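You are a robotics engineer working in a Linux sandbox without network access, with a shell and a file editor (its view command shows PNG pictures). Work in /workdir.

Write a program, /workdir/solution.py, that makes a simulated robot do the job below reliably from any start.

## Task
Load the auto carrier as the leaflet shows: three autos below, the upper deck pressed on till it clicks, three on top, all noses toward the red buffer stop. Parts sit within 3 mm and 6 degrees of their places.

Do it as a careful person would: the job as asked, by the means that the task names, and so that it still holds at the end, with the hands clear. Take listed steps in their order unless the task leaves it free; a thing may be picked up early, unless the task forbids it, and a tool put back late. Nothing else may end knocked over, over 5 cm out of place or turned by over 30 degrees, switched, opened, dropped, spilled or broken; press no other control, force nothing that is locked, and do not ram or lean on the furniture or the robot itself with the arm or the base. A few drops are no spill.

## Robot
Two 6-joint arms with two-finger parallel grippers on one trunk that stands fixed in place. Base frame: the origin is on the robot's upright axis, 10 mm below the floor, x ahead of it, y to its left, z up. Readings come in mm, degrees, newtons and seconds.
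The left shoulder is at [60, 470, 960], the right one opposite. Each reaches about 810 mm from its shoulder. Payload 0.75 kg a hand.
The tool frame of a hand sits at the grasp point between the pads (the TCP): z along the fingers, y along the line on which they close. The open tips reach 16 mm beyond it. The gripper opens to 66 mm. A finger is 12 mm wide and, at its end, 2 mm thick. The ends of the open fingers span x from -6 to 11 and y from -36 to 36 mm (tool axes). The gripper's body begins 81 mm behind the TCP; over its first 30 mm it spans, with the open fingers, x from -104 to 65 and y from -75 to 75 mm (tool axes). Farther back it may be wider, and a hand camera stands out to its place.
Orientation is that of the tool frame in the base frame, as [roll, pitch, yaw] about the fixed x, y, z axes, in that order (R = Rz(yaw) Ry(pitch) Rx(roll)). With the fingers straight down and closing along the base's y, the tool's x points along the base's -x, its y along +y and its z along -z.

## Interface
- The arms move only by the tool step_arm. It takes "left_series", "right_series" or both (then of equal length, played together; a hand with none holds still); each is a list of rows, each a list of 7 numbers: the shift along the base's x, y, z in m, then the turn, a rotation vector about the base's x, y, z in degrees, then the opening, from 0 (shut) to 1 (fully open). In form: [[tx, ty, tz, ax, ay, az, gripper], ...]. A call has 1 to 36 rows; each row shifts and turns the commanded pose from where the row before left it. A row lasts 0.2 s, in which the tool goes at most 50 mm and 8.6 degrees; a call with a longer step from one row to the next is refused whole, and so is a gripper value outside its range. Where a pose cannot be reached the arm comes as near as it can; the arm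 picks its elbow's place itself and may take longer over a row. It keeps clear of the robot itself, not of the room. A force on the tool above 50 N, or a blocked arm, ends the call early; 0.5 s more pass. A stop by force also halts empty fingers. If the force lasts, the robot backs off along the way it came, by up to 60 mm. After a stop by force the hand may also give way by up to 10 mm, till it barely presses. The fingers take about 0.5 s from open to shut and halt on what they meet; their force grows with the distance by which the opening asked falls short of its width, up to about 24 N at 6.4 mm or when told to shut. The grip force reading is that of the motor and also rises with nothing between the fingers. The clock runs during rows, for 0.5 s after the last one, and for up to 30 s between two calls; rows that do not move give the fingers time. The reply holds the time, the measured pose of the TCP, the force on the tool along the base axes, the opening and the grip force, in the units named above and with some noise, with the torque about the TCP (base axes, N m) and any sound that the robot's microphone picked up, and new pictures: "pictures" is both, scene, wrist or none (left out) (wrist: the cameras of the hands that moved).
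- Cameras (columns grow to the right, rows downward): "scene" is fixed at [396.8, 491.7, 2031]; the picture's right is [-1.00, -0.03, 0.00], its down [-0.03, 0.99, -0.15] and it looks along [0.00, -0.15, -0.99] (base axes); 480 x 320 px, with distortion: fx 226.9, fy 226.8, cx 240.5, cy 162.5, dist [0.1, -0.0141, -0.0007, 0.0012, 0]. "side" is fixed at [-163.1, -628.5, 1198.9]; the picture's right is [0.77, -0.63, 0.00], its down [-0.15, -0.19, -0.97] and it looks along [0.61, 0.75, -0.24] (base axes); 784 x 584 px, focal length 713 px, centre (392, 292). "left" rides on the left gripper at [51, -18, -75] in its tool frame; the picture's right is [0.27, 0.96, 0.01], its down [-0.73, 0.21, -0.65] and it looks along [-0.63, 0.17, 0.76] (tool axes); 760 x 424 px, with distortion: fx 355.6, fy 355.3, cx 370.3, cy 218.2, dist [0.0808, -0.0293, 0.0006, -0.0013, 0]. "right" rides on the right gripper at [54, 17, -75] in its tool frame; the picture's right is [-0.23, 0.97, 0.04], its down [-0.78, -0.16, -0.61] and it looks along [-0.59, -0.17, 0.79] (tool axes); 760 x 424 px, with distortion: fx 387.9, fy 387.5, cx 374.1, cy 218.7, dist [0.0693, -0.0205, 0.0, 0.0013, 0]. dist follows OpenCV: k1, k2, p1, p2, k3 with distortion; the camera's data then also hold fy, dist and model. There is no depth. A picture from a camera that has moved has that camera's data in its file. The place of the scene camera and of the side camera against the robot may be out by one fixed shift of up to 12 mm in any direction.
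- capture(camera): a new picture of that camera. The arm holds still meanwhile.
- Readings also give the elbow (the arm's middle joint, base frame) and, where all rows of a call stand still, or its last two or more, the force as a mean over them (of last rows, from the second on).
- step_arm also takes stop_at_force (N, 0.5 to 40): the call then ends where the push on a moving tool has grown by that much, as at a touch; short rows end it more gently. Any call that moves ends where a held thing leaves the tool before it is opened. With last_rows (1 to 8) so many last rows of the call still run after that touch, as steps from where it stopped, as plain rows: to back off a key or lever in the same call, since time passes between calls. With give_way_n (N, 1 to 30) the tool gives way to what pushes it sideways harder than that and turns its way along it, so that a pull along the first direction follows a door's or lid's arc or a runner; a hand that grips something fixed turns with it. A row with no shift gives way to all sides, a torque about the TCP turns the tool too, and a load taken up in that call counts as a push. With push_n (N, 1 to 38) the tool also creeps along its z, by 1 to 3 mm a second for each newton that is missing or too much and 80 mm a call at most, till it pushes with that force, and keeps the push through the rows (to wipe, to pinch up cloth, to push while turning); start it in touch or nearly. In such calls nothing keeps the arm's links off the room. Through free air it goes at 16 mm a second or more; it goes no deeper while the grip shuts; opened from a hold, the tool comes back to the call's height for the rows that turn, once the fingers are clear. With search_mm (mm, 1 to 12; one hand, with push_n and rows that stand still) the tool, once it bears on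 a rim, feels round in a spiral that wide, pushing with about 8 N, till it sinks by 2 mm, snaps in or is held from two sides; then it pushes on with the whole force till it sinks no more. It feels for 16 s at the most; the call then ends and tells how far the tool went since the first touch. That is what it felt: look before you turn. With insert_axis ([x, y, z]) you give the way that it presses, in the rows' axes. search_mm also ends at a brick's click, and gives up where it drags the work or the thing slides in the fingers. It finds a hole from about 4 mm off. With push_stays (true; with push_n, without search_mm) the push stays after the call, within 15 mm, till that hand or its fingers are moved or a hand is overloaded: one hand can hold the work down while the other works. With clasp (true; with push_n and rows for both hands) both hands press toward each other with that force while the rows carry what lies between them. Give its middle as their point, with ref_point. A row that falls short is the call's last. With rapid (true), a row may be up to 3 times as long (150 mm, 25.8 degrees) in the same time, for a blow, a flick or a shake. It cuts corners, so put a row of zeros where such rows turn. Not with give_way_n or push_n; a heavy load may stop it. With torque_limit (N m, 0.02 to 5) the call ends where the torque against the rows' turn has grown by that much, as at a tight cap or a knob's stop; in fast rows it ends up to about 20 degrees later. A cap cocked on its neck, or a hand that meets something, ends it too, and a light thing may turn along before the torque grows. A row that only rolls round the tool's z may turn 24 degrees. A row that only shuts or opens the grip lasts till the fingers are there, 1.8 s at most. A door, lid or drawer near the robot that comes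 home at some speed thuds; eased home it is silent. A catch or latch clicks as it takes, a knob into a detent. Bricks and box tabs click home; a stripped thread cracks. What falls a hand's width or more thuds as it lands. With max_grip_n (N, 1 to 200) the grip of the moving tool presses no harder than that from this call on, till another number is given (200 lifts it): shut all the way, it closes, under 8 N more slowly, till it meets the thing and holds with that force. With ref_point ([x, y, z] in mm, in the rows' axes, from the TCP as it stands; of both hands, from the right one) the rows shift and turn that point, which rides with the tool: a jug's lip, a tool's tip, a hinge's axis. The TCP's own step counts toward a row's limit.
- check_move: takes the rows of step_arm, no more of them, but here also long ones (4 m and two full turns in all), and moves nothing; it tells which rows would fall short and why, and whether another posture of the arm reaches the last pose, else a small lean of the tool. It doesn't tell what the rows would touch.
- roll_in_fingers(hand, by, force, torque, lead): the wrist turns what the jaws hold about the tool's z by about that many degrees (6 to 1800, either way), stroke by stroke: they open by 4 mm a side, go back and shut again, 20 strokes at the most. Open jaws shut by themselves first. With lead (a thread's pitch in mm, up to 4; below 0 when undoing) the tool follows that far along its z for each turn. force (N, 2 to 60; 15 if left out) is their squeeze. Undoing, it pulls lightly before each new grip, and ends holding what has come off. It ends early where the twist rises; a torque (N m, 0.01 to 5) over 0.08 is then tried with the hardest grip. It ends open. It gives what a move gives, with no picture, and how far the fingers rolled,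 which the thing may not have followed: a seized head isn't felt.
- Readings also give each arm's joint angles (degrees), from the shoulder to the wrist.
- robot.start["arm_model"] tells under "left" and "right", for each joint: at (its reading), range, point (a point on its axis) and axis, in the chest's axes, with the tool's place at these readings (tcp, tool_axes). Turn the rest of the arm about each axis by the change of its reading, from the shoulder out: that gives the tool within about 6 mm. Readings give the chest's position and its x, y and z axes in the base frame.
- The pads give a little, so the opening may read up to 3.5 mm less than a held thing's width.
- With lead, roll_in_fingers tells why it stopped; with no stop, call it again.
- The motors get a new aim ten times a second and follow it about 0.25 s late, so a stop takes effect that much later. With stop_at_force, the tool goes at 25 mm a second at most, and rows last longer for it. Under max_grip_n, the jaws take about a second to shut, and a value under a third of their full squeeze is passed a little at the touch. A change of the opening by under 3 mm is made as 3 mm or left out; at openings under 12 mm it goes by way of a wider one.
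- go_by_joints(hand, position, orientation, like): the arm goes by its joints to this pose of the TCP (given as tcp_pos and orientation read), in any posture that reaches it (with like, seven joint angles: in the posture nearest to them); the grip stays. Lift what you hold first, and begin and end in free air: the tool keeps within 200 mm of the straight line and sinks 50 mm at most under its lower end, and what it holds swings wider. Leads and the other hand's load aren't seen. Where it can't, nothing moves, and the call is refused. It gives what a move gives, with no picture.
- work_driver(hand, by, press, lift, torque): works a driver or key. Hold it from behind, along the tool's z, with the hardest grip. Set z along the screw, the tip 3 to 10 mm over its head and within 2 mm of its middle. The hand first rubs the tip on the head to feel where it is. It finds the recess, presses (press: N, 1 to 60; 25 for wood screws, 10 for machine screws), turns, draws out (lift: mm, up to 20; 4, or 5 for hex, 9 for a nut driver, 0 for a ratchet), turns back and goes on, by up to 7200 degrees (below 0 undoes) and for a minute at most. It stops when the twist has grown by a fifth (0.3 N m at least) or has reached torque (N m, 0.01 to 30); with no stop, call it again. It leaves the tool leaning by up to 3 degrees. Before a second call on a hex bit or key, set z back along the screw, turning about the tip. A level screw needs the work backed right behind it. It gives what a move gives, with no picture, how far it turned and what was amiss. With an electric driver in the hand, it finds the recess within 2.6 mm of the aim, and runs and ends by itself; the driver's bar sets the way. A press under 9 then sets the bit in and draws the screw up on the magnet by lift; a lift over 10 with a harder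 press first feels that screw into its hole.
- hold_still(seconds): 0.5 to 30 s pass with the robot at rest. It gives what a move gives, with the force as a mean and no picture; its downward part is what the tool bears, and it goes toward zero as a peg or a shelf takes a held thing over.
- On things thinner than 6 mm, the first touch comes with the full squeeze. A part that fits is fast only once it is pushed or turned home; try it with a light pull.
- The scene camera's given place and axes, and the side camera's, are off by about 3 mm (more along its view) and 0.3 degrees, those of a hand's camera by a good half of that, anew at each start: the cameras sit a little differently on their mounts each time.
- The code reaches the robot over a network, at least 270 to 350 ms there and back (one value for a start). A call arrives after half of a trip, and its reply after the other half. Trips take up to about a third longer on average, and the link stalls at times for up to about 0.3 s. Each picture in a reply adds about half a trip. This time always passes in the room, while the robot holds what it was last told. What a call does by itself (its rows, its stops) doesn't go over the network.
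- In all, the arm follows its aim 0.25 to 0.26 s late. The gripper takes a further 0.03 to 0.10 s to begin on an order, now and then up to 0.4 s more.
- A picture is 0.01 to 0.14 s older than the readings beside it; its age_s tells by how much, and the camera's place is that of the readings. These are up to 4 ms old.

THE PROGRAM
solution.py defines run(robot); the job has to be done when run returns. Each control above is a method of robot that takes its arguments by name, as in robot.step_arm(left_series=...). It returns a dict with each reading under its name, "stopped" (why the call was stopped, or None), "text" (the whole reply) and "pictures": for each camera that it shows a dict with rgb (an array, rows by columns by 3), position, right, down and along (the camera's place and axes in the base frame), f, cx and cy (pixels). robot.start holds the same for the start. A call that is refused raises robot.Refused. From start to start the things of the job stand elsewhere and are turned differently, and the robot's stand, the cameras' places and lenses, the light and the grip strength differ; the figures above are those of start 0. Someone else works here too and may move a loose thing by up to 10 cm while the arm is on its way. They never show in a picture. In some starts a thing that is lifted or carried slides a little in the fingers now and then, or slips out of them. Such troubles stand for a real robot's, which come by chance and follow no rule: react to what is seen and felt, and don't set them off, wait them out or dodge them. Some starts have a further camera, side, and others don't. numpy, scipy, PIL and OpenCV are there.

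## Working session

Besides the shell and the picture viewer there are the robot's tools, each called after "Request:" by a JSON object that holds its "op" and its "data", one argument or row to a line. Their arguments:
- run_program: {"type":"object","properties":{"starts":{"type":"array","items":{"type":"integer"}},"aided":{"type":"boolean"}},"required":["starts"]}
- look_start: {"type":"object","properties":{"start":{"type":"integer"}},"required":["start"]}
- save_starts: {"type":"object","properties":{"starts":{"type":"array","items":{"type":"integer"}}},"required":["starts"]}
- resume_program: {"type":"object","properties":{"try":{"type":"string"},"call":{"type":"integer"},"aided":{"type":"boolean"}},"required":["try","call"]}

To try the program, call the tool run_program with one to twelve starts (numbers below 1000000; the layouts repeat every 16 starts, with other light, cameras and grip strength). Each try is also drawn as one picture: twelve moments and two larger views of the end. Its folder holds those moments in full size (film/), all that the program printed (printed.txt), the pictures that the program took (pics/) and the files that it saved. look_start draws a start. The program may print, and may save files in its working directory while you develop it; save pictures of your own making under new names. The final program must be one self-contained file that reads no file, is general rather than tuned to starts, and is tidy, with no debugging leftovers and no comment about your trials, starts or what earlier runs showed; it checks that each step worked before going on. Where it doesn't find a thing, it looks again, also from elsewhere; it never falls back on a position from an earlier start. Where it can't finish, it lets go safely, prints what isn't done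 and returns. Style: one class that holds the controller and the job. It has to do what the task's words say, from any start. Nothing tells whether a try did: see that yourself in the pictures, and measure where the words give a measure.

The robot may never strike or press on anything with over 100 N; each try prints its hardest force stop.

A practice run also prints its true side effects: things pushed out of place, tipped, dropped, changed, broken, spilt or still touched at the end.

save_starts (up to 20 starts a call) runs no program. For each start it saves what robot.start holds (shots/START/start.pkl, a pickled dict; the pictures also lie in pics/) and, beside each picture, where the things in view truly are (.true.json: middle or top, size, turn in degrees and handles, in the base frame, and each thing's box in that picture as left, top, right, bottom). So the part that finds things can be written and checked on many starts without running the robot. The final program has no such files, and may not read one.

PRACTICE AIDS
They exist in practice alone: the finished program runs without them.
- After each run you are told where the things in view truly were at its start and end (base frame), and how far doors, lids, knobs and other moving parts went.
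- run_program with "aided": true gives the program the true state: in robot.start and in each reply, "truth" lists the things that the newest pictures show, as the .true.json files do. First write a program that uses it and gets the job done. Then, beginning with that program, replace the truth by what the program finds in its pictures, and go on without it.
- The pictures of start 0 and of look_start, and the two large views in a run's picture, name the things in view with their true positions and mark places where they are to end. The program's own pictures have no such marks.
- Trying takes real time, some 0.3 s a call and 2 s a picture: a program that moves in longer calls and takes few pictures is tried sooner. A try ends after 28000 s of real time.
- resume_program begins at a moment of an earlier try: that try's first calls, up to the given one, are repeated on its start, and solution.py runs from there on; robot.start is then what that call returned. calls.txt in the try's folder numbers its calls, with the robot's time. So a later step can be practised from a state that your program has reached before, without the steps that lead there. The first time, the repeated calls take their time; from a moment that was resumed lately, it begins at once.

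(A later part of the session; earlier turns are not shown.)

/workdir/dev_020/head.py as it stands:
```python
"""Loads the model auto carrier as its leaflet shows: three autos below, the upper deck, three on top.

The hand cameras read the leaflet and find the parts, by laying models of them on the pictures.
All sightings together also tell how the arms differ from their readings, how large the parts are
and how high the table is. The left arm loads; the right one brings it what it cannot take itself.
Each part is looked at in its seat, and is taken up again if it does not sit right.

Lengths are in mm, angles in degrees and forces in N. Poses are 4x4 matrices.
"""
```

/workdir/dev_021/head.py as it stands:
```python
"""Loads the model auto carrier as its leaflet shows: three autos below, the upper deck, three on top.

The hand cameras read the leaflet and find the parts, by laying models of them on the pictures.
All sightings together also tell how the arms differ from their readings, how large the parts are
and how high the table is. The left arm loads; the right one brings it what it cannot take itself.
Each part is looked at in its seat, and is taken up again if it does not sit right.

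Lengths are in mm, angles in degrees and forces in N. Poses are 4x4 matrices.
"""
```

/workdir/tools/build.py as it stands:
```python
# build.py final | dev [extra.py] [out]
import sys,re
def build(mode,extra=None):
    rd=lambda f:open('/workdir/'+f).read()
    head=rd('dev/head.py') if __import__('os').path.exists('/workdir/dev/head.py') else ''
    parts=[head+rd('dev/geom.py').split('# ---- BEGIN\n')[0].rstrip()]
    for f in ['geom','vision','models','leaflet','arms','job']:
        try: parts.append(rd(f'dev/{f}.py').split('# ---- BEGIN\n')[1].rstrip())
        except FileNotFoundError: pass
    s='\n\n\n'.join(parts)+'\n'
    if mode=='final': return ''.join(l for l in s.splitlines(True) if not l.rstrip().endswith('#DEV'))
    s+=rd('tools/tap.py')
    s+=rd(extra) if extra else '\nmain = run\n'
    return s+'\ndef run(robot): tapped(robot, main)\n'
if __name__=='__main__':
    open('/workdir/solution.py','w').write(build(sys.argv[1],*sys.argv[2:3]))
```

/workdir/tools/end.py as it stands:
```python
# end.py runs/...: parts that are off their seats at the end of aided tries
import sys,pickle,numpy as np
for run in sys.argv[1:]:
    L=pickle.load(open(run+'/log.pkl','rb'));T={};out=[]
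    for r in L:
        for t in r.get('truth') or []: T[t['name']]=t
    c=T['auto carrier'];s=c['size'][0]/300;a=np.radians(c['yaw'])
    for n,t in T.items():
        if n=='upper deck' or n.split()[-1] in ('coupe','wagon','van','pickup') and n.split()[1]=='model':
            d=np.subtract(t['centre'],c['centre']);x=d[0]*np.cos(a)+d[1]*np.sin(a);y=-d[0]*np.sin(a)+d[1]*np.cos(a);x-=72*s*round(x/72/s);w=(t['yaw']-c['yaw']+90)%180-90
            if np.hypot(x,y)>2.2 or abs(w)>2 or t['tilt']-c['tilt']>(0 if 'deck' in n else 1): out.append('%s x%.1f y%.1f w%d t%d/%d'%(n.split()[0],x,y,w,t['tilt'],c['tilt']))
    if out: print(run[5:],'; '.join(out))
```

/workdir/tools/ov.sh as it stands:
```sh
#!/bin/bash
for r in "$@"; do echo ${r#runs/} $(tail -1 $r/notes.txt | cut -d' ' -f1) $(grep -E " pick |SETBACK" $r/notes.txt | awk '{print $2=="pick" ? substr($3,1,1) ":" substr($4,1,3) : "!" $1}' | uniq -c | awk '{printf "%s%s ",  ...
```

Request:
{"op": "run_program", "data": {
  "starts": [67,68,69,70,71,72,73,74,75,76,77,78],
  "aided": true
}}

```text
start 67: the program ran to its end; ended at 705 s after 308 calls; force stops 0; side effects: none; picture: runs/023_start67/film.png
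truly, at the start (base frame, mm): auto carrier middle [518.0, 285.0, 813.0], turned -75.0 degrees; red model coupe middle [480.0, 1.0, 807.0], turned -75.0 degrees; teal model wagon middle [489.0, -140.0, 807.0], turned -83.0 degrees; yellow model pickup middle [566.0, -90.0, 807.0], turned 6.0 degrees; blue model van middle [484.0, -66.0, 807.0], turned -32.0 degrees; white model coupe middle [544.0, -194.0, 807.0], turned -177.0 degrees; orange model wagon middle [529.0, -30.0, 807.0], turned 98.0 degrees; upper deck middle [625.0, -61.0, 812.0], turned 99.0 degrees; sliding door of the long model boxcar middle [656.0, 280.0, 826.0], slid to -0.0 (shut 0.0, open 25.0); board of autos middle [558.0, -93.0, 796.0], turned -86.0 degrees; long model boxcar middle [672.0, 284.0, 823.0], turned -75.0 degrees
truly, at the end (base frame, mm): auto carrier middle [524.0, 283.0, 813.0], turned -75.0 degrees; red model coupe middle [504.0, 352.0, 836.0], turned -75.0 degrees; teal model wagon middle [523.0, 284.0, 836.0], turned -75.0 degrees; yellow model pickup middle [542.0, 214.0, 836.0], turned -75.0 degrees; blue model van middle [504.0, 353.0, 859.0], turned -74.0 degrees; white model coupe middle [524.0, 284.0, 859.0], turned -74.0 degrees; orange model wagon middle [542.0, 214.0, 859.0], turned -75.0 degrees; upper deck middle [524.0, 283.0, 841.0], turned 105.0 degrees; board of autos middle [558.0, -94.0, 796.0], turned -86.0 degrees
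truly, parts that move: sliding door of the long model boxcar slides from 0 (shut) to 25 (open) mm: -0 at the start, -0 to -0 on the way, -0 at the end; brake end truck of the long model boxcar turns from -15 (shut) to 15 (open) degrees: 0 at the start, 0 to 0 on the way, 0 at the end; plain end truck of the long model boxcar turns from -15 (shut) to 15 (open) degrees: 0 at the start, 0 to 0 on the way, 0 at the end; tweezer leg turns from 0 (shut) to 3 (open) degrees: -0 at the start, -0 to -0 on the way, -0 at the end; outer brake end wheelset of the long model boxcar turns from 0 (shut) to 360 (open) degrees: 0 at the start, 0 to 0 on the way, 0 at the end; inner brake end wheelset of the long model boxcar turns from 0 (shut) to 360 (open) degrees: 0 at the start, 0 to 0 on the way, 0 at the end; outer plain end wheelset of the long model boxcar turns from 0 (shut) to 360 (open) degrees: 0 at the start, 0 to 0 on the way, 0 at the end
The carrier is loaded.
calls 308 pics 78 real 873 cpu 69

start 68: the program ran to its end; ended at 472 s after 208 calls; force stops 0; side effects: none; picture: runs/023_start68/film.png
truly, at the start (base frame, mm): auto carrier middle [413.0, 277.0, 811.0], turned 162.0 degrees; red model coupe middle [386.0, -163.0, 806.0], turned -83.0 degrees; orange model wagon middle [400.0, 33.0, 806.0], turned -80.0 degrees; yellow model pickup middle [341.0, 44.0, 806.0], turned -132.0 degrees; blue model van middle [304.0, -140.0, 806.0], turned 121.0 degrees; white model coupe middle [323.0, -42.0, 806.0], turned -127.0 degrees; teal model wagon middle [386.0, -56.0, 806.0], turned -49.0 degrees; upper deck middle [453.0, -78.0, 810.0], turned 78.0 degrees; board of autos middle [390.0, -80.0, 795.0], turned -101.0 degrees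; tweezer leg middle [564.0, -67.0, 797.0], turned to -0.0 degrees (shut 0.0, open 3.0); sliding door of the long model boxcar middle [595.0, 335.0, 826.0], slid to 0.0 (shut 0.0, open 26.0); steel tweezers middle [571.0, -65.0, 794.0], turned -159.0 degrees; plain end truck of the long model boxcar middle [608.0, 268.0, 802.0], turned to 0.0 degrees (shut -15.0, open 15.0); model auto transporter middle [585.0, -264.0, 885.0], turned -85.0 degrees; long model boxcar middle [611.0, 335.0, 822.0], turned -93.0 degrees; roofwalk model boxcar middle [647.0, 318.0, 822.0], turned -93.0 degrees
truly, at the end (base frame, mm): auto carrier middle [413.0, 278.0, 811.0], turned 162.0 degrees; red model coupe middle [476.0, 258.0, 834.0], turned 162.0 degrees; orange model wagon middle [413.0, 279.0, 833.0], turned 162.0 degrees; yellow model pickup middle [349.0, 299.0, 833.0], turned 162.0 degrees; blue model van middle [476.0, 258.0, 855.0], turned 163.0 degrees; white model coupe middle [413.0, 278.0, 854.0], turned 162.0 degrees; teal model wagon middle [349.0, 298.0, 854.0], turned 162.0 degrees; upper deck middle [413.0, 278.0, 838.0], turned -18.0 degrees; model auto transporter middle [585.0, -264.0, 885.0], turned -85.0 degrees; board of autos middle [390.0, -80.0, 795.0], turned -101.0 degrees; painting stand middle [585.0, -264.0, 849.0], turned -85.0 degrees; sliding door of the long model boxcar middle [595.0, 335.0, 826.0], slid to 0.0 (shut 0.0, open 26.0); long model boxcar middle [611.0, 335.0, 822.0], turned -93.0 degrees; plain end truck of the long model boxcar middle [608.0, 268.0, 802.0], turned to -0.0 degrees (shut -15.0, open 15.0); auto carrier leaflet middle [418.0, 651.0, 915.0], turned -89.0 degrees; tweezer leg middle [564.0, -67.0, 797.0], turned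 to -0.0 degrees (shut 0.0, open 3.0)
truly, parts that move: tweezer leg turns from 0 (shut) to 3 (open) degrees: -0 at the start, -0 to -0 on the way, -0 at the end; sliding door of the long model boxcar slides from 0 (shut) to 26 (open) mm: 0 at the start, 0 to 0 on the way, 0 at the end; plain end truck of the long model boxcar turns from -15 (shut) to 15 (open) degrees: 0 at the start, 0 to 0 on the way, -0 at the end; brake end truck of the long model boxcar turns from -15 (shut) to 15 (open) degrees: 0 at the start, 0 to 0 on the way, -0 at the end; outer plain end wheelset of the long model boxcar turns from 0 (shut) to 360 (open) degrees: 0 at the start, 0 to 0.3 on the way, 0.3 at the end; inner plain end wheelset of the long model boxcar turns from 0 (shut) to 360 (open) degrees: 0 at the start, 0 to 0.3 on the way, 0.3 at the end; inner brake end wheelset of the long model boxcar turns from 0 (shut) to 360 (open) degrees: 0.3 at the start, 0.3 to 0.4 on the way, 0.4 at the end
The carrier is loaded.
calls 208 pics 61 real 684 cpu 73

start 69: the program ran to its end; ended at 637 s after 270 calls; force stops 0; side effects: none; picture: runs/023_start69/film.png
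truly, at the start (base frame, mm): auto carrier middle [474.0, 223.0, 825.0], turned 145.0 degrees; red model coupe middle [483.0, -235.0, 819.0], turned 53.0 degrees; teal model wagon middle [512.0, -25.0, 819.0], turned -22.0 degrees; yellow model pickup middle [442.0, -6.0, 819.0], turned 152.0 degrees; blue model van middle [515.0, -109.0, 819.0], turned 38.0 degrees; white model coupe middle [541.0, -164.0, 819.0], turned 4.0 degrees; orange model wagon middle [470.0, -165.0, 819.0], turned -138.0 degrees; upper deck middle [587.0, -83.0, 824.0], turned 99.0 degrees; board of autos middle [529.0, -93.0, 807.0], turned -81.0 degrees; sliding door of the long model boxcar middle [640.0, 281.0, 837.0], slid to 0.0 (shut 0.0, open 25.0); long model boxcar middle [656.0, 284.0, 833.0], turned -78.0 degrees; plain end truck of the long model boxcar middle [669.0, 221.0, 814.0], turned to 0.0 degrees (shut -15.0, open 15.0); brake end truck of the long model boxcar middle [642.0, 347.0, 814.0], turned to 0.0 degrees (shut -15.0, open 15.0); roofwalk model boxcar middle [695.0, 277.0, 833.0], turned -78.0 degrees; heavily chipped model boxcar middle [732.0, 285.0, 833.0], turned -78.0 degrees; paint-stained mixing cup middle [713.0, 385.0, 824.0], turned -79.0 degrees
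truly, at the end (base frame, mm): auto carrier middle [472.0, 220.0, 824.0], turned 145.0 degrees; red model coupe middle [530.0, 178.0, 847.0], turned 145.0 degrees; teal model wagon middle [473.0, 220.0, 847.0], turned 145.0 degrees; yellow model pickup middle [414.0, 261.0, 847.0], turned 145.0 degrees; blue model van middle [530.0, 179.0, 869.0], turned 144.0 degrees; white model coupe middle [473.0, 220.0, 869.0], turned 145.0 degrees; orange model wagon middle [415.0, 262.0, 869.0], turned 144.0 degrees; upper deck middle [472.0, 220.0, 852.0], turned 145.0 degrees; board of autos middle [529.0, -93.0, 807.0], turned -81.0 degrees; sliding door of the long model boxcar middle [640.0, 281.0, 837.0], slid to 0.0 (shut 0.0, open 25.0)
truly, parts that move: sliding door of the long model boxcar slides from 0 (shut) to 25 (open) mm: 0 at the start, 0 to 0 on the way, 0 at the end; plain end truck of the long model boxcar turns from -15 (shut) to 15 (open) degrees: 0 at the start, 0 to 0 on the way, 0 at the end; brake end truck of the long model boxcar turns from -15 (shut) to 15 (open) degrees: 0 at the start, 0 to 0 on the way, 0 at the end; tweezer leg turns from 0 (shut) to 3 (open) degrees: -0 at the start, -0 to -0 on the way, -0 at the end; inner brake end wheelset of the long model boxcar turns from 0 (shut) to 360 (open) degrees: 0 at the start, 0 to 0 on the way, 0 at the end; inner plain end wheelset of the long model boxcar turns from 0 (shut) to 360 (open) degrees: 0 at the start, 0 to 0 on the way, 0 at the end; outer plain end wheelset of the long model boxcar turns from 0 (shut) to 360 (open) degrees: 0 at the start, 0 to 0 on the way, 0 at the end; outer brake end wheelset of the long model boxcar turns from 0 (shut) to 360 (open) degrees: 0 at the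 start, 0 to 0 on the way, 0 at the end
The carrier is loaded.
calls 270 pics 71 real 836 cpu 69

start 70: the program ran to its end; ended at 612 s after 282 calls; force stops 0; side effects: none; picture: runs/023_start70/film.png
truly, at the start (base frame, mm): auto carrier middle [417.0, 370.0, 819.0], turned -152.0 degrees; red model coupe middle [495.0, -68.0, 813.0], turned 77.0 degrees; teal model wagon middle [415.0, -118.0, 811.0], turned -14.0 degrees; yellow model pickup middle [498.0, -133.0, 813.0], turned -163.0 degrees; blue model van middle [448.0, 44.0, 813.0], turned -150.0 degrees; white model coupe middle [512.0, 41.0, 813.0], turned 72.0 degrees; orange model wagon middle [437.0, -56.0, 813.0], turned -177.0 degrees; upper deck middle [567.0, -37.0, 817.0], turned 93.0 degrees; sliding door of the long model boxcar middle [591.0, 372.0, 832.0], slid to 0.0 (shut 0.0, open 25.0); long model boxcar middle [606.0, 375.0, 829.0], turned -77.0 degrees; plain end truck of the long model boxcar middle [621.0, 311.0, 809.0], turned to 0.0 degrees (shut -15.0, open 15.0); roofwalk model boxcar middle [646.0, 369.0, 828.0], turned -78.0 degrees; brake end truck of the long model boxcar middle [592.0, 439.0, 809.0], turned to 0.0 degrees (shut -15.0, open 15.0); heavily chipped model boxcar middle [682.0, 377.0, 826.0], turned -78.0 degrees
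truly, at the end (base frame, mm): auto carrier middle [419.0, 365.0, 819.0], turned -150.0 degrees; red model coupe middle [478.0, 398.0, 842.0], turned -150.0 degrees; teal model wagon middle [419.0, 365.0, 842.0], turned -150.0 degrees; yellow model pickup middle [360.0, 331.0, 841.0], turned -150.0 degrees; blue model van middle [478.0, 399.0, 864.0], turned -150.0 degrees; white model coupe middle [418.0, 365.0, 863.0], turned -150.0 degrees; orange model wagon middle [360.0, 331.0, 862.0], turned -149.0 degrees; upper deck middle [419.0, 365.0, 846.0], turned 30.0 degrees; board of autos middle [504.0, -62.0, 802.0], turned -93.0 degrees; sliding door of the long model boxcar middle [591.0, 372.0, 832.0], slid to 0.0 (shut 0.0, open 25.0); long model boxcar middle [606.0, 375.0, 829.0], turned -77.0 degrees
truly, parts that move: sliding door of the long model boxcar slides from 0 (shut) to 25 (open) mm: 0 at the start, 0 to 0 on the way, 0 at the end; plain end truck of the long model boxcar turns from -15 (shut) to 15 (open) degrees: 0 at the start, 0 to 0 on the way, 0 at the end; brake end truck of the long model boxcar turns from -15 (shut) to 15 (open) degrees: 0 at the start, 0 to 0 on the way, 0 at the end; tweezer leg turns from 0 (shut) to 3 (open) degrees: -0 at the start, -0 to -0 on the way, -0 at the end; inner brake end wheelset of the long model boxcar turns from 0 (shut) to 360 (open) degrees: 0 at the start, 0 to 0.1 on the way, 0.1 at the end; inner plain end wheelset of the long model boxcar turns from 0 (shut) to 360 (open) degrees: 0.1 at the start, 0.1 to 0.1 on the way, 0.1 at the end; outer brake end wheelset of the long model boxcar turns from 0 (shut) to 360 (open) degrees: 0.1 at the start, 0.1 to 0.1 on the way, 0.1 at the end
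The carrier is loaded.
calls 282 pics 80 real 841 cpu 63

start 71: the program ran to its end; ended at 703 s after 301 calls; force stops 0; side effects: none; picture: runs/023_start71/film.png
truly, at the start (base frame, mm): auto carrier middle [447.0, 225.0, 815.0], turned 107.0 degrees; red model coupe middle [465.0, -250.0, 809.0], turned -124.0 degrees; orange model wagon middle [405.0, -58.0, 809.0], turned -69.0 degrees; yellow model pickup middle [464.0, -49.0, 809.0], turned 91.0 degrees; blue model van middle [473.0, -153.0, 809.0], turned -89.0 degrees; white model coupe middle [400.0, -228.0, 809.0], turned 130.0 degrees; teal model wagon middle [420.0, -135.0, 809.0], turned -82.0 degrees; upper deck middle [543.0, -175.0, 814.0], turned 104.0 degrees; board of autos middle [474.0, -145.0, 798.0], turned -87.0 degrees; tweezer leg middle [671.0, -123.0, 800.0], turned to -0.0 degrees (shut 0.0, open 3.0); sliding door of the long model boxcar middle [608.0, 191.0, 827.0], slid to -0.0 (shut 0.0, open 25.0); model auto transporter middle [686.0, -279.0, 896.0], turned -123.0 degrees; long model boxcar middle [624.0, 193.0, 823.0], turned -82.0 degrees; steel tweezers middle [678.0, -119.0, 796.0], turned -151.0 degrees; rod tube stopper middle [699.0, -20.0, 803.0], turned -33.0 degrees; brake end truck of the long model boxcar middle [615.0, 256.0, 804.0], turned to -0.0 degrees (shut -15.0, open 15.0)
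truly, at the end (base frame, mm): auto carrier middle [447.0, 222.0, 815.0], turned 107.0 degrees; red model coupe middle [468.0, 153.0, 838.0], turned 107.0 degrees; orange model wagon middle [446.0, 222.0, 838.0], turned 107.0 degrees; yellow model pickup middle [425.0, 291.0, 838.0], turned 107.0 degrees; blue model van middle [468.0, 153.0, 861.0], turned 108.0 degrees; white model coupe middle [446.0, 222.0, 861.0], turned 108.0 degrees; teal model wagon middle [425.0, 291.0, 861.0], turned 107.0 degrees; upper deck middle [447.0, 222.0, 843.0], turned 107.0 degrees; board of autos middle [475.0, -145.0, 798.0], turned -87.0 degrees; auto carrier leaflet middle [382.0, 613.0, 917.0], turned -76.0 degrees; model auto transporter middle [686.0, -279.0, 896.0], turned -123.0 degrees; sliding door of the long model boxcar middle [608.0, 191.0, 827.0], slid to -0.0 (shut 0.0, open 25.0)
truly, parts that move: tweezer leg turns from 0 (shut) to 3 (open) degrees: -0 at the start, -0 to -0 on the way, -0 at the end; sliding door of the long model boxcar slides from 0 (shut) to 25 (open) mm: -0 at the start, -0 to -0 on the way, -0 at the end; brake end truck of the long model boxcar turns from -15 (shut) to 15 (open) degrees: -0 at the start, -0 to -0 on the way, -0 at the end; plain end truck of the long model boxcar turns from -15 (shut) to 15 (open) degrees: 0 at the start, 0 to 0 on the way, 0 at the end; inner plain end wheelset of the long model boxcar turns from 0 (shut) to 360 (open) degrees: 0 at the start, 0 to 0 on the way, 0 at the end; inner brake end wheelset of the long model boxcar turns from 0 (shut) to 360 (open) degrees: 0 at the start, 0 to 0 on the way, 0 at the end; outer brake end wheelset of the long model boxcar turns from 0 (shut) to 360 (open)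 degrees: 0 at the start, 0 to 0 on the way, 0 at the end; outer plain end wheelset of the long model boxcar turns from 0 (shut) to 360 (open) degrees: 0 at the start, 0 to 0 on the way, 0 at the end
The carrier is loaded.
calls 301 pics 83 real 953 cpu 86

start 72: the program ran to its end; ended at 708 s after 293 calls; force stops 0; side effects: none; picture: runs/023_start72/film.png
truly, at the start (base frame, mm): auto carrier middle [393.0, 156.0, 827.0], turned 97.0 degrees; red model coupe middle [424.0, -280.0, 820.0], turned 97.0 degrees; orange model wagon middle [447.0, -172.0, 820.0], turned 125.0 degrees; yellow model pickup middle [468.0, -263.0, 820.0], turned 99.0 degrees; blue model van middle [356.0, -119.0, 820.0], turned 114.0 degrees; white model coupe middle [358.0, -202.0, 820.0], turned 121.0 degrees; teal model wagon middle [482.0, -77.0, 820.0], turned 161.0 degrees; upper deck middle [517.0, -227.0, 826.0], turned -81.0 degrees; board of autos middle [440.0, -189.0, 809.0], turned -76.0 degrees; model auto transporter middle [641.0, -309.0, 902.0], turned -90.0 degrees; sliding door of the long model boxcar middle [577.0, 170.0, 839.0], slid to 0.0 (shut 0.0, open 25.0); long model boxcar middle [593.0, 172.0, 835.0], turned -85.0 degrees; painting stand middle [641.0, -309.0, 864.0], turned -90.0 degrees; plain end truck of the long model boxcar middle [599.0, 106.0, 815.0], turned to 0.0 degrees (shut -15.0, open 15.0); tweezer leg middle [645.0, -114.0, 811.0], turned to -0.0 degrees (shut 0.0, open 3.0); brake end truck of the long model boxcar middle [587.0, 237.0, 815.0], turned to -0.0 degrees (shut -15.0, open 15.0)
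truly, at the end (base frame, mm): auto carrier middle [393.0, 156.0, 827.0], turned 97.0 degrees; red model coupe middle [402.0, 79.0, 852.0], turned 97.0 degrees; orange model wagon middle [393.0, 156.0, 852.0], turned 96.0 degrees; yellow model pickup middle [383.0, 233.0, 852.0], turned 96.0 degrees; blue model van middle [402.0, 79.0, 877.0], turned 97.0 degrees; white model coupe middle [393.0, 156.0, 877.0], turned 98.0 degrees; teal model wagon middle [384.0, 233.0, 877.0], turned 97.0 degrees; upper deck middle [393.0, 156.0, 858.0], turned -83.0 degrees; board of autos middle [440.0, -190.0, 809.0], turned -76.0 degrees; model auto transporter middle [641.0, -309.0, 902.0], turned -90.0 degrees; auto carrier leaflet middle [353.0, 607.0, 936.0], turned -83.0 degrees; painting stand middle [641.0, -309.0, 864.0], turned -90.0 degrees; sliding door of the long model boxcar middle [577.0, 170.0, 839.0], slid to 0.0 (shut 0.0, open 25.0); brake end truck of the long model boxcar middle [587.0, 237.0, 815.0], turned to -0.0 degrees (shut -15.0, open 15.0); long model boxcar middle [593.0, 172.0, 835.0], turned -85.0 degrees; inner brake end wheelset of the long model boxcar middle [588.0, 228.0, 814.0], turned to 0.0 degrees (shut 0.0, open 360.0)
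truly, parts that move: sliding door of the long model boxcar slides from 0 (shut) to 25 (open) mm: 0 at the start, 0 to 0 on the way, 0 at the end; plain end truck of the long model boxcar turns from -15 (shut) to 15 (open) degrees: 0 at the start, 0 to 0 on the way, 0 at the end; tweezer leg turns from 0 (shut) to 3 (open) degrees: -0 at the start, -0 to -0 on the way, -0 at the end; brake end truck of the long model boxcar turns from -15 (shut) to 15 (open) degrees: -0 at the start, -0 to -0 on the way, -0 at the end; outer plain end wheelset of the long model boxcar turns from 0 (shut) to 360 (open) degrees: 0 at the start, 0 to 0 on the way, 0 at the end; inner plain end wheelset of the long model boxcar turns from 0 (shut) to 360 (open) degrees: 0 at the start, 0 to 0 on the way, 0 at the end; inner brake end wheelset of the long model boxcar turns from 0 (shut) to 360 (open) degrees: 0 at the start, 0 to 0 on the way, 0 at the end; outer brake end wheelset of the long model boxcar turns from 0 (shut) to 360 (open) degrees: 0 at the start, 0 to 0 on the way, 0 at the end
The carrier is loaded.
calls 293 pics 78 real 921 cpu 104

start 73: the program ran to its end; ended at 576 s after 263 calls; force stops 0; side effects: none; picture: runs/023_start73/film.png
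truly, at the start (base frame, mm): auto carrier middle [467.0, 260.0, 811.0], turned 106.0 degrees; red model coupe middle [521.0, -202.0, 806.0], turned -40.0 degrees; teal model wagon middle [438.0, -65.0, 804.0], turned 9.0 degrees; yellow model pickup middle [516.0, -137.0, 806.0], turned -29.0 degrees; blue model van middle [458.0, -190.0, 804.0], turned 8.0 degrees; white model coupe middle [430.0, 13.0, 806.0], turned 107.0 degrees; orange model wagon middle [484.0, -1.0, 806.0], turned -61.0 degrees; upper deck middle [571.0, -90.0, 810.0], turned 105.0 degrees; board of autos middle [517.0, -99.0, 795.0], turned -80.0 degrees; model auto transporter middle [722.0, -175.0, 893.0], turned -87.0 degrees; tweezer leg middle [677.0, -8.0, 796.0], turned to -0.0 degrees (shut 0.0, open 3.0); painting stand middle [722.0, -175.0, 854.0], turned -87.0 degrees; steel tweezers middle [682.0, -3.0, 793.0], turned -139.0 degrees; sliding door of the long model boxcar middle [620.0, 303.0, 824.0], slid to -0.0 (shut 0.0, open 25.0)
truly, at the end (base frame, mm): auto carrier middle [468.0, 260.0, 811.0], turned 106.0 degrees; red model coupe middle [487.0, 193.0, 834.0], turned 106.0 degrees; teal model wagon middle [468.0, 261.0, 834.0], turned 106.0 degrees; yellow model pickup middle [448.0, 327.0, 834.0], turned 106.0 degrees; blue model van middle [487.0, 193.0, 856.0], turned 106.0 degrees; white model coupe middle [468.0, 260.0, 856.0], turned 107.0 degrees; orange model wagon middle [449.0, 328.0, 856.0], turned 107.0 degrees; upper deck middle [468.0, 260.0, 839.0], turned 106.0 degrees; board of autos middle [517.0, -101.0, 795.0], turned -80.0 degrees; auto carrier leaflet middle [383.0, 660.0, 924.0], turned -80.0 degrees; sliding door of the long model boxcar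 middle [620.0, 303.0, 824.0], slid to -0.0 (shut 0.0, open 25.0)
truly, parts that move: tweezer leg turns from 0 (shut) to 3 (open) degrees: -0 at the start, -0 to -0 on the way, -0 at the end; sliding door of the long model boxcar slides from 0 (shut) to 25 (open) mm: -0 at the start, -0 to -0 on the way, -0 at the end; brake end truck of the long model boxcar turns from -15 (shut) to 15 (open) degrees: 0 at the start, 0 to 0 on the way, 0 at the end; plain end truck of the long model boxcar turns from -15 (shut) to 15 (open) degrees: 0 at the start, 0 to 0 on the way, 0 at the end; inner plain end wheelset of the long model boxcar turns from 0 (shut) to 360 (open) degrees: 0 at the start, 0 to 0 on the way, 0 at the end; outer plain end wheelset of the long model boxcar turns from 0 (shut) to 360 (open) degrees: 0 at the start, 0 to 0 on the way, 0 at the end; inner brake end wheelset of the long model boxcar turns from 0 (shut) to 360 (open) degrees: 0 at the start, 0 to 0 on the way, 0 at the end; outer brake end wheelset of the long model boxcar turns from 0 (shut) to 360 (open) degrees: 0 at the start, 0 to 0 on the way, 0 at the end
The carrier is loaded.
calls 263 pics 69 real 781 cpu 68

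start 74: the program ran to its end; ended at 761 s after 330 calls; force stops 0; side effects: none; picture: runs/023_start74/film.png
truly, at the start (base frame, mm): auto carrier middle [501.0, 160.0, 822.0], turned 38.0 degrees; red model coupe middle [470.0, -294.0, 815.0], turned -31.0 degrees; orange model wagon middle [466.0, -203.0, 815.0], turned 110.0 degrees; yellow model pickup middle [534.0, -268.0, 815.0], turned -89.0 degrees; blue model van middle [476.0, -75.0, 815.0], turned 133.0 degrees; white model coupe middle [525.0, -145.0, 815.0], turned -73.0 degrees; teal model wagon middle [438.0, -116.0, 815.0], turned -61.0 degrees; upper deck middle [578.0, -192.0, 820.0], turned 93.0 degrees; board of autos middle [524.0, -175.0, 804.0], turned -82.0 degrees; sliding door of the long model boxcar middle [659.0, 172.0, 834.0], slid to 0.0 (shut 0.0, open 25.0); long model boxcar middle [676.0, 174.0, 831.0], turned -84.0 degrees; plain end truck of the long model boxcar middle [683.0, 109.0, 810.0], turned to 0.0 degrees (shut -15.0, open 15.0); brake end truck of the long model boxcar middle [668.0, 240.0, 810.0], turned to -0.0 degrees (shut -15.0, open 15.0); roofwalk model boxcar middle [714.0, 163.0, 829.0], turned -84.0 degrees; tweezer leg middle [692.0, -110.0, 805.0], turned to -0.0 degrees (shut 0.0, open 3.0)
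truly, at the end (base frame, mm): auto carrier middle [501.0, 160.0, 822.0], turned 38.0 degrees; red model coupe middle [445.0, 116.0, 845.0], turned 38.0 degrees; orange model wagon middle [501.0, 160.0, 846.0], turned 38.0 degrees; yellow model pickup middle [558.0, 204.0, 846.0], turned 38.0 degrees; blue model van middle [444.0, 116.0, 867.0], turned 38.0 degrees; white model coupe middle [501.0, 160.0, 868.0], turned 38.0 degrees; teal model wagon middle [558.0, 204.0, 869.0], turned 38.0 degrees; upper deck middle [501.0, 160.0, 850.0], turned -142.0 degrees; auto carrier leaflet middle [413.0, 558.0, 928.0], turned -81.0 degrees; board of autos middle [524.0, -176.0, 804.0], turned -82.0 degrees
truly, parts that move: sliding door of the long model boxcar slides from 0 (shut) to 25 (open) mm: 0 at the start, 0 to 0 on the way, 0 at the end; plain end truck of the long model boxcar turns from -15 (shut) to 15 (open) degrees: 0 at the start, 0 to 0 on the way, 0 at the end; brake end truck of the long model boxcar turns from -15 (shut) to 15 (open) degrees: -0 at the start, -0 to -0 on the way, 0 at the end; tweezer leg turns from 0 (shut) to 3 (open) degrees: -0 at the start, -0 to -0 on the way, -0 at the end; outer brake end wheelset of the long model boxcar turns from 0 (shut) to 360 (open) degrees: 0 at the start, 0 to 0.1 on the way, 0.1 at the end; outer plain end wheelset of the long model boxcar turns from 0 (shut) to 360 (open) degrees: 0 at the start, 0 to 0.1 on the way, 0.1 at the end; inner plain end wheelset of the long model boxcar turns from 0 (shut) to 360 (open) degrees: 0 at the start, 0 to 0.1 on the way, 0.1 at the end; outer plain end wheelset of the roofwalk model box turns from 0 (shut) to 360 (open) degrees: 0 at the start, 0 to 0.1 on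 the way, 0.1 at the end
The carrier is loaded.
calls 330 pics 86 real 976 cpu 81

start 75: the program ran to its end; ended at 534 s after 244 calls; force stops 0; side effects: none; picture: runs/023_start75/film.png
truly, at the start (base frame, mm): auto carrier middle [450.0, 283.0, 817.0], turned -105.0 degrees; red model coupe middle [346.0, -94.0, 810.0], turned -142.0 degrees; teal model wagon middle [360.0, 48.0, 810.0], turned 18.0 degrees; yellow model pickup middle [428.0, -184.0, 810.0], turned -137.0 degrees; blue model van middle [356.0, -162.0, 810.0], turned 82.0 degrees; white model coupe middle [414.0, -116.0, 810.0], turned -111.0 degrees; orange model wagon middle [362.0, -34.0, 810.0], turned 170.0 degrees; upper deck middle [501.0, -34.0, 815.0], turned 78.0 degrees; board of autos middle [420.0, -65.0, 798.0], turned -93.0 degrees; model auto transporter middle [619.0, -202.0, 891.0], turned -94.0 degrees; sliding door of the long model boxcar middle [614.0, 261.0, 827.0], slid to -0.0 (shut 0.0, open 24.0); long model boxcar middle [630.0, 260.0, 824.0], turned -94.0 degrees; painting stand middle [619.0, -202.0, 854.0], turned -94.0 degrees; brake end truck of the long model boxcar middle [634.0, 322.0, 805.0], turned to -0.0 degrees (shut -15.0, open 15.0); tweezer leg middle [624.0, -33.0, 800.0], turned to -0.0 degrees (shut 0.0, open 3.0); roofwalk model boxcar middle [665.0, 242.0, 825.0], turned -94.0 degrees
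truly, at the end (base frame, mm): auto carrier middle [449.0, 283.0, 817.0], turned -106.0 degrees; red model coupe middle [470.0, 357.0, 842.0], turned -106.0 degrees; teal model wagon middle [448.0, 284.0, 842.0], turned -106.0 degrees; yellow model pickup middle [427.0, 210.0, 842.0], turned -107.0 degrees; blue model van middle [471.0, 358.0, 866.0], turned -107.0 degrees; white model coupe middle [448.0, 283.0, 866.0], turned -106.0 degrees; orange model wagon middle [427.0, 209.0, 866.0], turned -106.0 degrees; upper deck middle [449.0, 283.0, 847.0], turned -106.0 degrees; model auto transporter middle [619.0, -202.0, 891.0], turned -94.0 degrees; board of autos middle [420.0, -65.0, 798.0], turned -93.0 degrees; painting stand middle [619.0, -202.0, 854.0], turned -94.0 degrees; sliding door of the long model boxcar middle [614.0, 261.0, 827.0], slid to -0.0 (shut 0.0, open 24.0); kit box lid middle [631.0, -518.0, 843.0], turned -55.0 degrees; long model boxcar middle [630.0, 260.0, 824.0], turned -94.0 degrees
truly, parts that move: sliding door of the long model boxcar slides from 0 (shut) to 24 (open) mm: -0 at the start, -0 to -0 on the way, -0 at the end; brake end truck of the long model boxcar turns from -15 (shut) to 15 (open) degrees: -0 at the start, -0 to -0 on the way, -0 at the end; tweezer leg turns from 0 (shut) to 3 (open) degrees: -0 at the start, -0 to -0 on the way, -0 at the end; plain end truck of the long model boxcar turns from -15 (shut) to 15 (open) degrees: 0 at the start, 0 to 0 on the way, 0 at the end; outer brake end wheelset of the long model boxcar turns from 0 (shut) to 360 (open) degrees: 0 at the start, 0 to 0 on the way, 0 at the end; inner brake end wheelset of the long model boxcar turns from 0 (shut) to 360 (open) degrees: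 0 at the start, 0 to 0 on the way, 0 at the end; inner plain end wheelset of the long model boxcar turns from 0 (shut) to 360 (open) degrees: 0 at the start, 0 to 0 on the way, 0 at the end; outer plain end wheelset of the long model boxcar turns from 0 (shut) to 360 (open) degrees: 0 at the start, 0 to 0 on the way, 0 at the end
The carrier is loaded.
calls 244 pics 69 real 744 cpu 67

start 76: the program ran to its end; ended at 565 s after 256 calls; force stops 0; side effects: none; picture: runs/023_start76/film.png
truly, at the start (base frame, mm): auto carrier middle [491.0, 179.0, 820.0], turned -127.0 degrees; red model coupe middle [369.0, -32.0, 815.0], turned 73.0 degrees; orange model wagon middle [412.0, -275.0, 815.0], turned -20.0 degrees; yellow model pickup middle [411.0, -30.0, 815.0], turned -85.0 degrees; blue model van middle [439.0, -118.0, 815.0], turned 105.0 degrees; white model coupe middle [460.0, -214.0, 815.0], turned 171.0 degrees; teal model wagon middle [397.0, -127.0, 815.0], turned 94.0 degrees; upper deck middle [516.0, -129.0, 820.0], turned 99.0 degrees; board of autos middle [456.0, -138.0, 804.0], turned -81.0 degrees; tweezer leg middle [646.0, -129.0, 805.0], turned to -0.0 degrees (shut 0.0, open 3.0); steel tweezers middle [653.0, -130.0, 802.0], turned 174.0 degrees; model auto transporter middle [678.0, -322.0, 890.0], turned -91.0 degrees; rod tube stopper middle [704.0, -62.0, 809.0], turned -85.0 degrees
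truly, at the end (base frame, mm): auto carrier middle [492.0, 179.0, 820.0], turned -127.0 degrees; red model coupe middle [533.0, 235.0, 843.0], turned -127.0 degrees; orange model wagon middle [492.0, 179.0, 843.0], turned -127.0 degrees; yellow model pickup middle [449.0, 123.0, 843.0], turned -127.0 degrees; blue model van middle [534.0, 235.0, 865.0], turned -127.0 degrees; white model coupe middle [492.0, 178.0, 865.0], turned -126.0 degrees; teal model wagon middle [449.0, 123.0, 865.0], turned -127.0 degrees; upper deck middle [492.0, 179.0, 848.0], turned -127.0 degrees; board of autos middle [456.0, -138.0, 804.0], turned -81.0 degrees; model auto transporter middle [678.0, -322.0, 890.0], turned -91.0 degrees; auto carrier leaflet middle [550.0, 565.0, 927.0], turned -98.0 degrees
truly, parts that move: tweezer leg turns from 0 (shut) to 3 (open) degrees: -0 at the start, -0 to -0 on the way, -0 at the end; sliding door of the long model boxcar slides from 0 (shut) to 26 (open) mm: -0 at the start, -0 to -0 on the way, -0 at the end; inner brake end wheelset of the long model boxcar turns from 0 (shut) to 360 (open) degrees: 0 at the start, 0 to 0 on the way, 0 at the end; brake end truck of the long model boxcar turns from -15 (shut) to 15 (open) degrees: 0 at the start, 0 to 0 on the way, 0 at the end; plain end truck of the long model boxcar turns from -15 (shut) to 15 (open) degrees: 0 at the start, 0 to 0 on the way, 0 at the end; outer plain end wheelset of the long model boxcar turns from 0 (shut) to 360 (open) degrees: 0 at the start, 0 to 0 on the way, 0 at the end; outer plain end wheelset of the roofwalk model box turns from 0 (shut) to 360 (open) degrees: 0 at the start, 0 to 0 on the way, 0 at the end; outer brake end wheelset of the heavily chipped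 mo turns from 0 (shut) to 360 (open) degrees: 0 at the start, 0 to 0 on the way, 0 at the end
The carrier is loaded.
calls 256 pics 69 real 775 cpu 66

start 77: the program ran to its end; ended at 663 s after 284 calls; force stops 0; side effects: none; picture: runs/023_start77/film.png
truly, at the start (base frame, mm): auto carrier middle [466.0, 274.0, 824.0], turned -3.0 degrees; red model coupe middle [360.0, -55.0, 817.0], turned 146.0 degrees; orange model wagon middle [400.0, -295.0, 817.0], turned 105.0 degrees; yellow model pickup middle [408.0, -208.0, 817.0], turned -153.0 degrees; blue model van middle [378.0, -149.0, 817.0], turned -38.0 degrees; white model coupe middle [322.0, -248.0, 817.0], turned -127.0 degrees; teal model wagon middle [425.0, -90.0, 817.0], turned 58.0 degrees; upper deck middle [494.0, -115.0, 822.0], turned -105.0 degrees; board of autos middle [409.0, -170.0, 805.0], turned -95.0 degrees; model auto transporter middle [586.0, -310.0, 904.0], turned -97.0 degrees; painting stand middle [586.0, -310.0, 864.0], turned -97.0 degrees; tweezer leg middle [632.0, -144.0, 807.0], turned to -0.0 degrees (shut 0.0, open 3.0); sliding door of the long model boxcar middle [624.0, 201.0, 834.0], slid to 0.0 (shut 0.0, open 24.0); long model boxcar middle [640.0, 200.0, 831.0], turned -94.0 degrees; steel tweezers middle [640.0, -145.0, 804.0], turned 172.0 degrees; plain end truck of the long model boxcar middle [636.0, 137.0, 811.0], turned to 0.0 degrees (shut -15.0, open 15.0)
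truly, at the end (base frame, mm): auto carrier middle [467.0, 273.0, 824.0], turned -3.0 degrees; red model coupe middle [393.0, 278.0, 848.0], turned -4.0 degrees; orange model wagon middle [466.0, 273.0, 849.0], turned -3.0 degrees; yellow model pickup middle [541.0, 270.0, 849.0], turned -3.0 degrees; blue model van middle [392.0, 278.0, 871.0], turned -3.0 degrees; white model coupe middle [466.0, 274.0, 872.0], turned -3.0 degrees; teal model wagon middle [541.0, 270.0, 873.0], turned -3.0 degrees; upper deck middle [467.0, 273.0, 854.0], turned -3.0 degrees; board of autos middle [409.0, -170.0, 805.0], turned -95.0 degrees; model auto transporter middle [586.0, -310.0, 904.0], turned -97.0 degrees; painting stand middle [586.0, -310.0, 864.0], turned -97.0 degrees; auto carrier leaflet middle [470.0, 586.0, 931.0], turned -94.0 degrees; kit box lid middle [567.0, -581.0, 849.0], turned -99.0 degrees; kit box middle [567.0, -581.0, 831.0], turned -99.0 degrees; sliding door of the long model boxcar middle [624.0, 201.0, 834.0], slid to 0.0 (shut 0.0, open 24.0)
truly, parts that move: tweezer leg turns from 0 (shut) to 3 (open) degrees: -0 at the start, -0 to -0 on the way, -0 at the end; sliding door of the long model boxcar slides from 0 (shut) to 24 (open) mm: 0 at the start, 0 to 0 on the way, 0 at the end; plain end truck of the long model boxcar turns from -15 (shut) to 15 (open) degrees: 0 at the start, 0 to 0 on the way, 0 at the end; brake end truck of the long model boxcar turns from -15 (shut) to 15 (open) degrees: -0 at the start, -0 to -0 on the way, 0 at the end; outer plain end wheelset of the long model boxcar turns from 0 (shut) to 360 (open) degrees: 0 at the start, 0 to 0 on the way, 0 at the end; inner plain end wheelset of the long model boxcar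 turns from 0 (shut) to 360 (open) degrees: 0 at the start, 0 to 0.1 on the way, 0.1 at the end
The carrier is loaded.
calls 284 pics 75 real 878 cpu 71

start 78: the program ran to its end; ended at 672 s after 293 calls; force stops 0; side effects: none; picture: runs/023_start78/film.png
truly, at the start (base frame, mm): auto carrier middle [468.0, 225.0, 826.0], turned -5.0 degrees; red model coupe middle [321.0, -71.0, 817.0], turned -41.0 degrees; orange model wagon middle [321.0, -150.0, 819.0], turned 47.0 degrees; yellow model pickup middle [362.0, -230.0, 819.0], turned -156.0 degrees; blue model van middle [301.0, -236.0, 819.0], turned 109.0 degrees; white model coupe middle [339.0, 28.0, 818.0], turned 26.0 degrees; teal model wagon middle [388.0, -13.0, 819.0], turned -85.0 degrees; upper deck middle [482.0, -59.0, 824.0], turned -117.0 degrees; board of autos middle [398.0, -120.0, 808.0], turned -96.0 degrees; model auto transporter middle [591.0, -229.0, 893.0], turned -97.0 degrees; painting stand middle [591.0, -229.0, 859.0], turned -97.0 degrees; tweezer leg middle [595.0, -75.0, 810.0], turned to -0.0 degrees (shut 0.0, open 3.0); steel tweezers middle [602.0, -78.0, 806.0], turned 161.0 degrees; rod tube stopper middle [655.0, -9.0, 814.0], turned -28.0 degrees; resin floor casting middle [662.0, -305.0, 807.0], turned -101.0 degrees; blue round brush middle [685.0, 22.0, 811.0], turned -4.0 degrees
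truly, at the end (base frame, mm): auto carrier middle [468.0, 225.0, 826.0], turned -5.0 degrees; red model coupe middle [398.0, 231.0, 848.0], turned -5.0 degrees; orange model wagon middle [468.0, 225.0, 848.0], turned -5.0 degrees; yellow model pickup middle [537.0, 218.0, 849.0], turned -5.0 degrees; blue model van middle [398.0, 232.0, 869.0], turned -5.0 degrees; white model coupe middle [468.0, 226.0, 870.0], turned -6.0 degrees; teal model wagon middle [537.0, 219.0, 871.0], turned -5.0 degrees; upper deck middle [468.0, 225.0, 853.0], turned -5.0 degrees; board of autos middle [395.0, -124.0, 808.0], turned -96.0 degrees; model auto transporter middle [591.0, -229.0, 893.0], turned -97.0 degrees; kit box lid middle [531.0, -510.0, 852.0], turned -63.0 degrees; kit box middle [531.0, -510.0, 834.0], turned -63.0 degrees; painting stand middle [591.0, -229.0, 859.0], turned -97.0 degrees; resin floor casting middle [662.0, -305.0, 807.0], turned -101.0 degrees
truly, parts that move: tweezer leg turns from 0 (shut) to 3 (open) degrees: -0 at the start, -0 to -0 on the way, -0 at the end; sliding door of the long model boxcar slides from 0 (shut) to 26 (open) mm: -0 at the start, -0 to -0 on the way, -0 at the end; plain end truck of the long model boxcar turns from -15 (shut) to 15 (open) degrees: 0 at the start, 0 to 0 on the way, 0 at the end; brake end truck of the long model boxcar turns from -15 (shut) to 15 (open) degrees: -0 at the start, -0 to -0 on the way, -0 at the end; outer brake end wheelset of the long model boxcar turns from 0 (shut) to 360 (open) degrees: 0 at the start, 0 to 0 on the way, 0 at the end; outer brake end wheelset of the roofwalk model box turns from 0 (shut) to 360 (open) degrees: 0 at the start, 0 to 0 on the way, 0 at the end; inner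 plain end wheelset of the long model boxcar turns from 0 (shut) to 360 (open) degrees: 0 at the start, 0 to 0 on the way, 0 at the end; outer plain end wheelset of the long model boxcar turns from 0 (shut) to 360 (open) degrees: 0 at the start, 0 to 0 on the way, 0 at the end
The carrier is loaded.
calls 293 pics 79 real 924 cpu 87
```

```bash
cd /workdir && export OMP_NUM_THREADS=1 OPENBLAS_NUM_THREADS=1 && rm -rf dev_023 && cp -r dev dev_023 && python3 tools/end.py runs/023*; tools/ov.sh runs/023*; grep -h SETBACK runs/023*/notes.txt | sed -E 's/^[0-9]+ //; s/(red|white|teal|orange|yellow|blue) (coupe|wagon|pickup|van)/AUTO/; s/\[.*//' | sort | uniq -c | sort -rn; for r in runs/023*; do echo ${r#runs/} $(grep -E "heard| push " $r/notes.txt | sed -E 's/ text heard//; s/\[.*//' | tr '\n' ';'); done; python3 tools/build.py final && awk 'length>120 {print FILENAME": "FNR": "length}' solution.py; grep -nE "\b(note|shot|keep|traceback)\b\(?" solution.py | head -20; wc solution.py
```

```text
023_start67 308 l:red r:tea l:tea r:yel !93 r:yel l:yel r:dec l:dec r:blu l:blu r:whi l:whi r:ora l:ora
023_start68 208 r:red l:red !49 l:red l:ora l:yel l:dec l:blu l:whi l:tea
023_start69 270 r:red l:red l:tea l:yel r:dec l:dec r:blu l:blu r:whi l:whi r:ora l:ora
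023_start70 282 r:red l:red l:tea r:yel l:yel r:dec l:dec l:blu l:whix3 l:ora
023_start71 301 r:red !28 r:red l:redx2 l:ora r:yel l:yel r:dec l:dec r:blu l:blu r:whi l:whi l:tea
023_start72 293 r:red l:red r:ora l:ora !84 l:ora r:yel l:yel r:dec l:dec l:blu !203 r:whi l:whi r:tea l:tea
023_start73 263 r:red l:red r:tea l:tea r:yel l:yel r:dec l:dec r:blu l:blu l:whi l:ora
023_start74 330 r:red l:red r:ora l:ora r:yel !116 r:yel l:yel r:dec l:dec l:blux2 !252 r:whi l:whi r:tea l:tea
023_start75 244 r:red l:red !42 l:red l:tea r:yel l:yel l:dec l:blu r:whi l:whi l:ora
023_start76 256 l:red r:ora l:ora l:yel r:dec l:dec r:blu l:blu r:whi l:whi l:tea
023_start77 284 l:red r:ora l:ora r:yel l:yel r:dec l:dec l:blu r:whi l:whi r:tea l:tea !256 l:tea
023_start78 293 l:red r:ora l:ora !69 l:ora r:yel l:yel r:dec l:dec r:blu l:blu !228 l:whi l:tea
      7 SETBACK the AUTO is not where it was
      2 SETBACK the deck is not where it was
      1 SETBACK the fingers missed the AUTO
      1 SETBACK the AUTO has slipped out of the fingers
023_start67 179 push 8 ;180 push 16 ;181: snap;181 push 23 ;
023_start68 137 push 8 ;138 push 16 ;139: snap;139 push 23 ;
023_start69 146: snap;146 push 8 ;
023_start70 173 push 8 ;174 push 16 ;175: snap;175 push 23 ;
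023_start71 193 push 8 ;194 push 16 ;195: snap;195 push 23 ;
023_start72 184 push 8 ;185 push 16 ;186 push 23 ;187: snap;187 push 30 ;
023_start73 178 push 8 ;179 push 16 ;180: snap;180 push 23 ;
023_start74 213 push 8 ;214 push 16 ;215: snap;215 push 23 ;
023_start75 148 push 8 ;149 push 16 ;150 push 23 ;151: snap;151 push 30 ;
023_start76 151 push 8 ;152 push 16 ;153 push 23 ;154: snap;154 push 30 ;
023_start77 170 push 8 ;171 push 16 ;172: snap;172 push 23 ;
023_start78 189 push 8 ;190: snap;190 push 16 ;
250:    keep = (spots[:, 2] > 10) & (sample(clear, project(view, spots)[None])[0] > 0)
251:    spots, ways = body.spots[keep], body.ways[keep]
964:        """Whether the hand and its load keep clear of everything on the way through these poses."""
1391:        Where the part is taken, the hand alone is rolled, and its fingers keep clear of the ground.
 1821 11439 89400 solution.py
```

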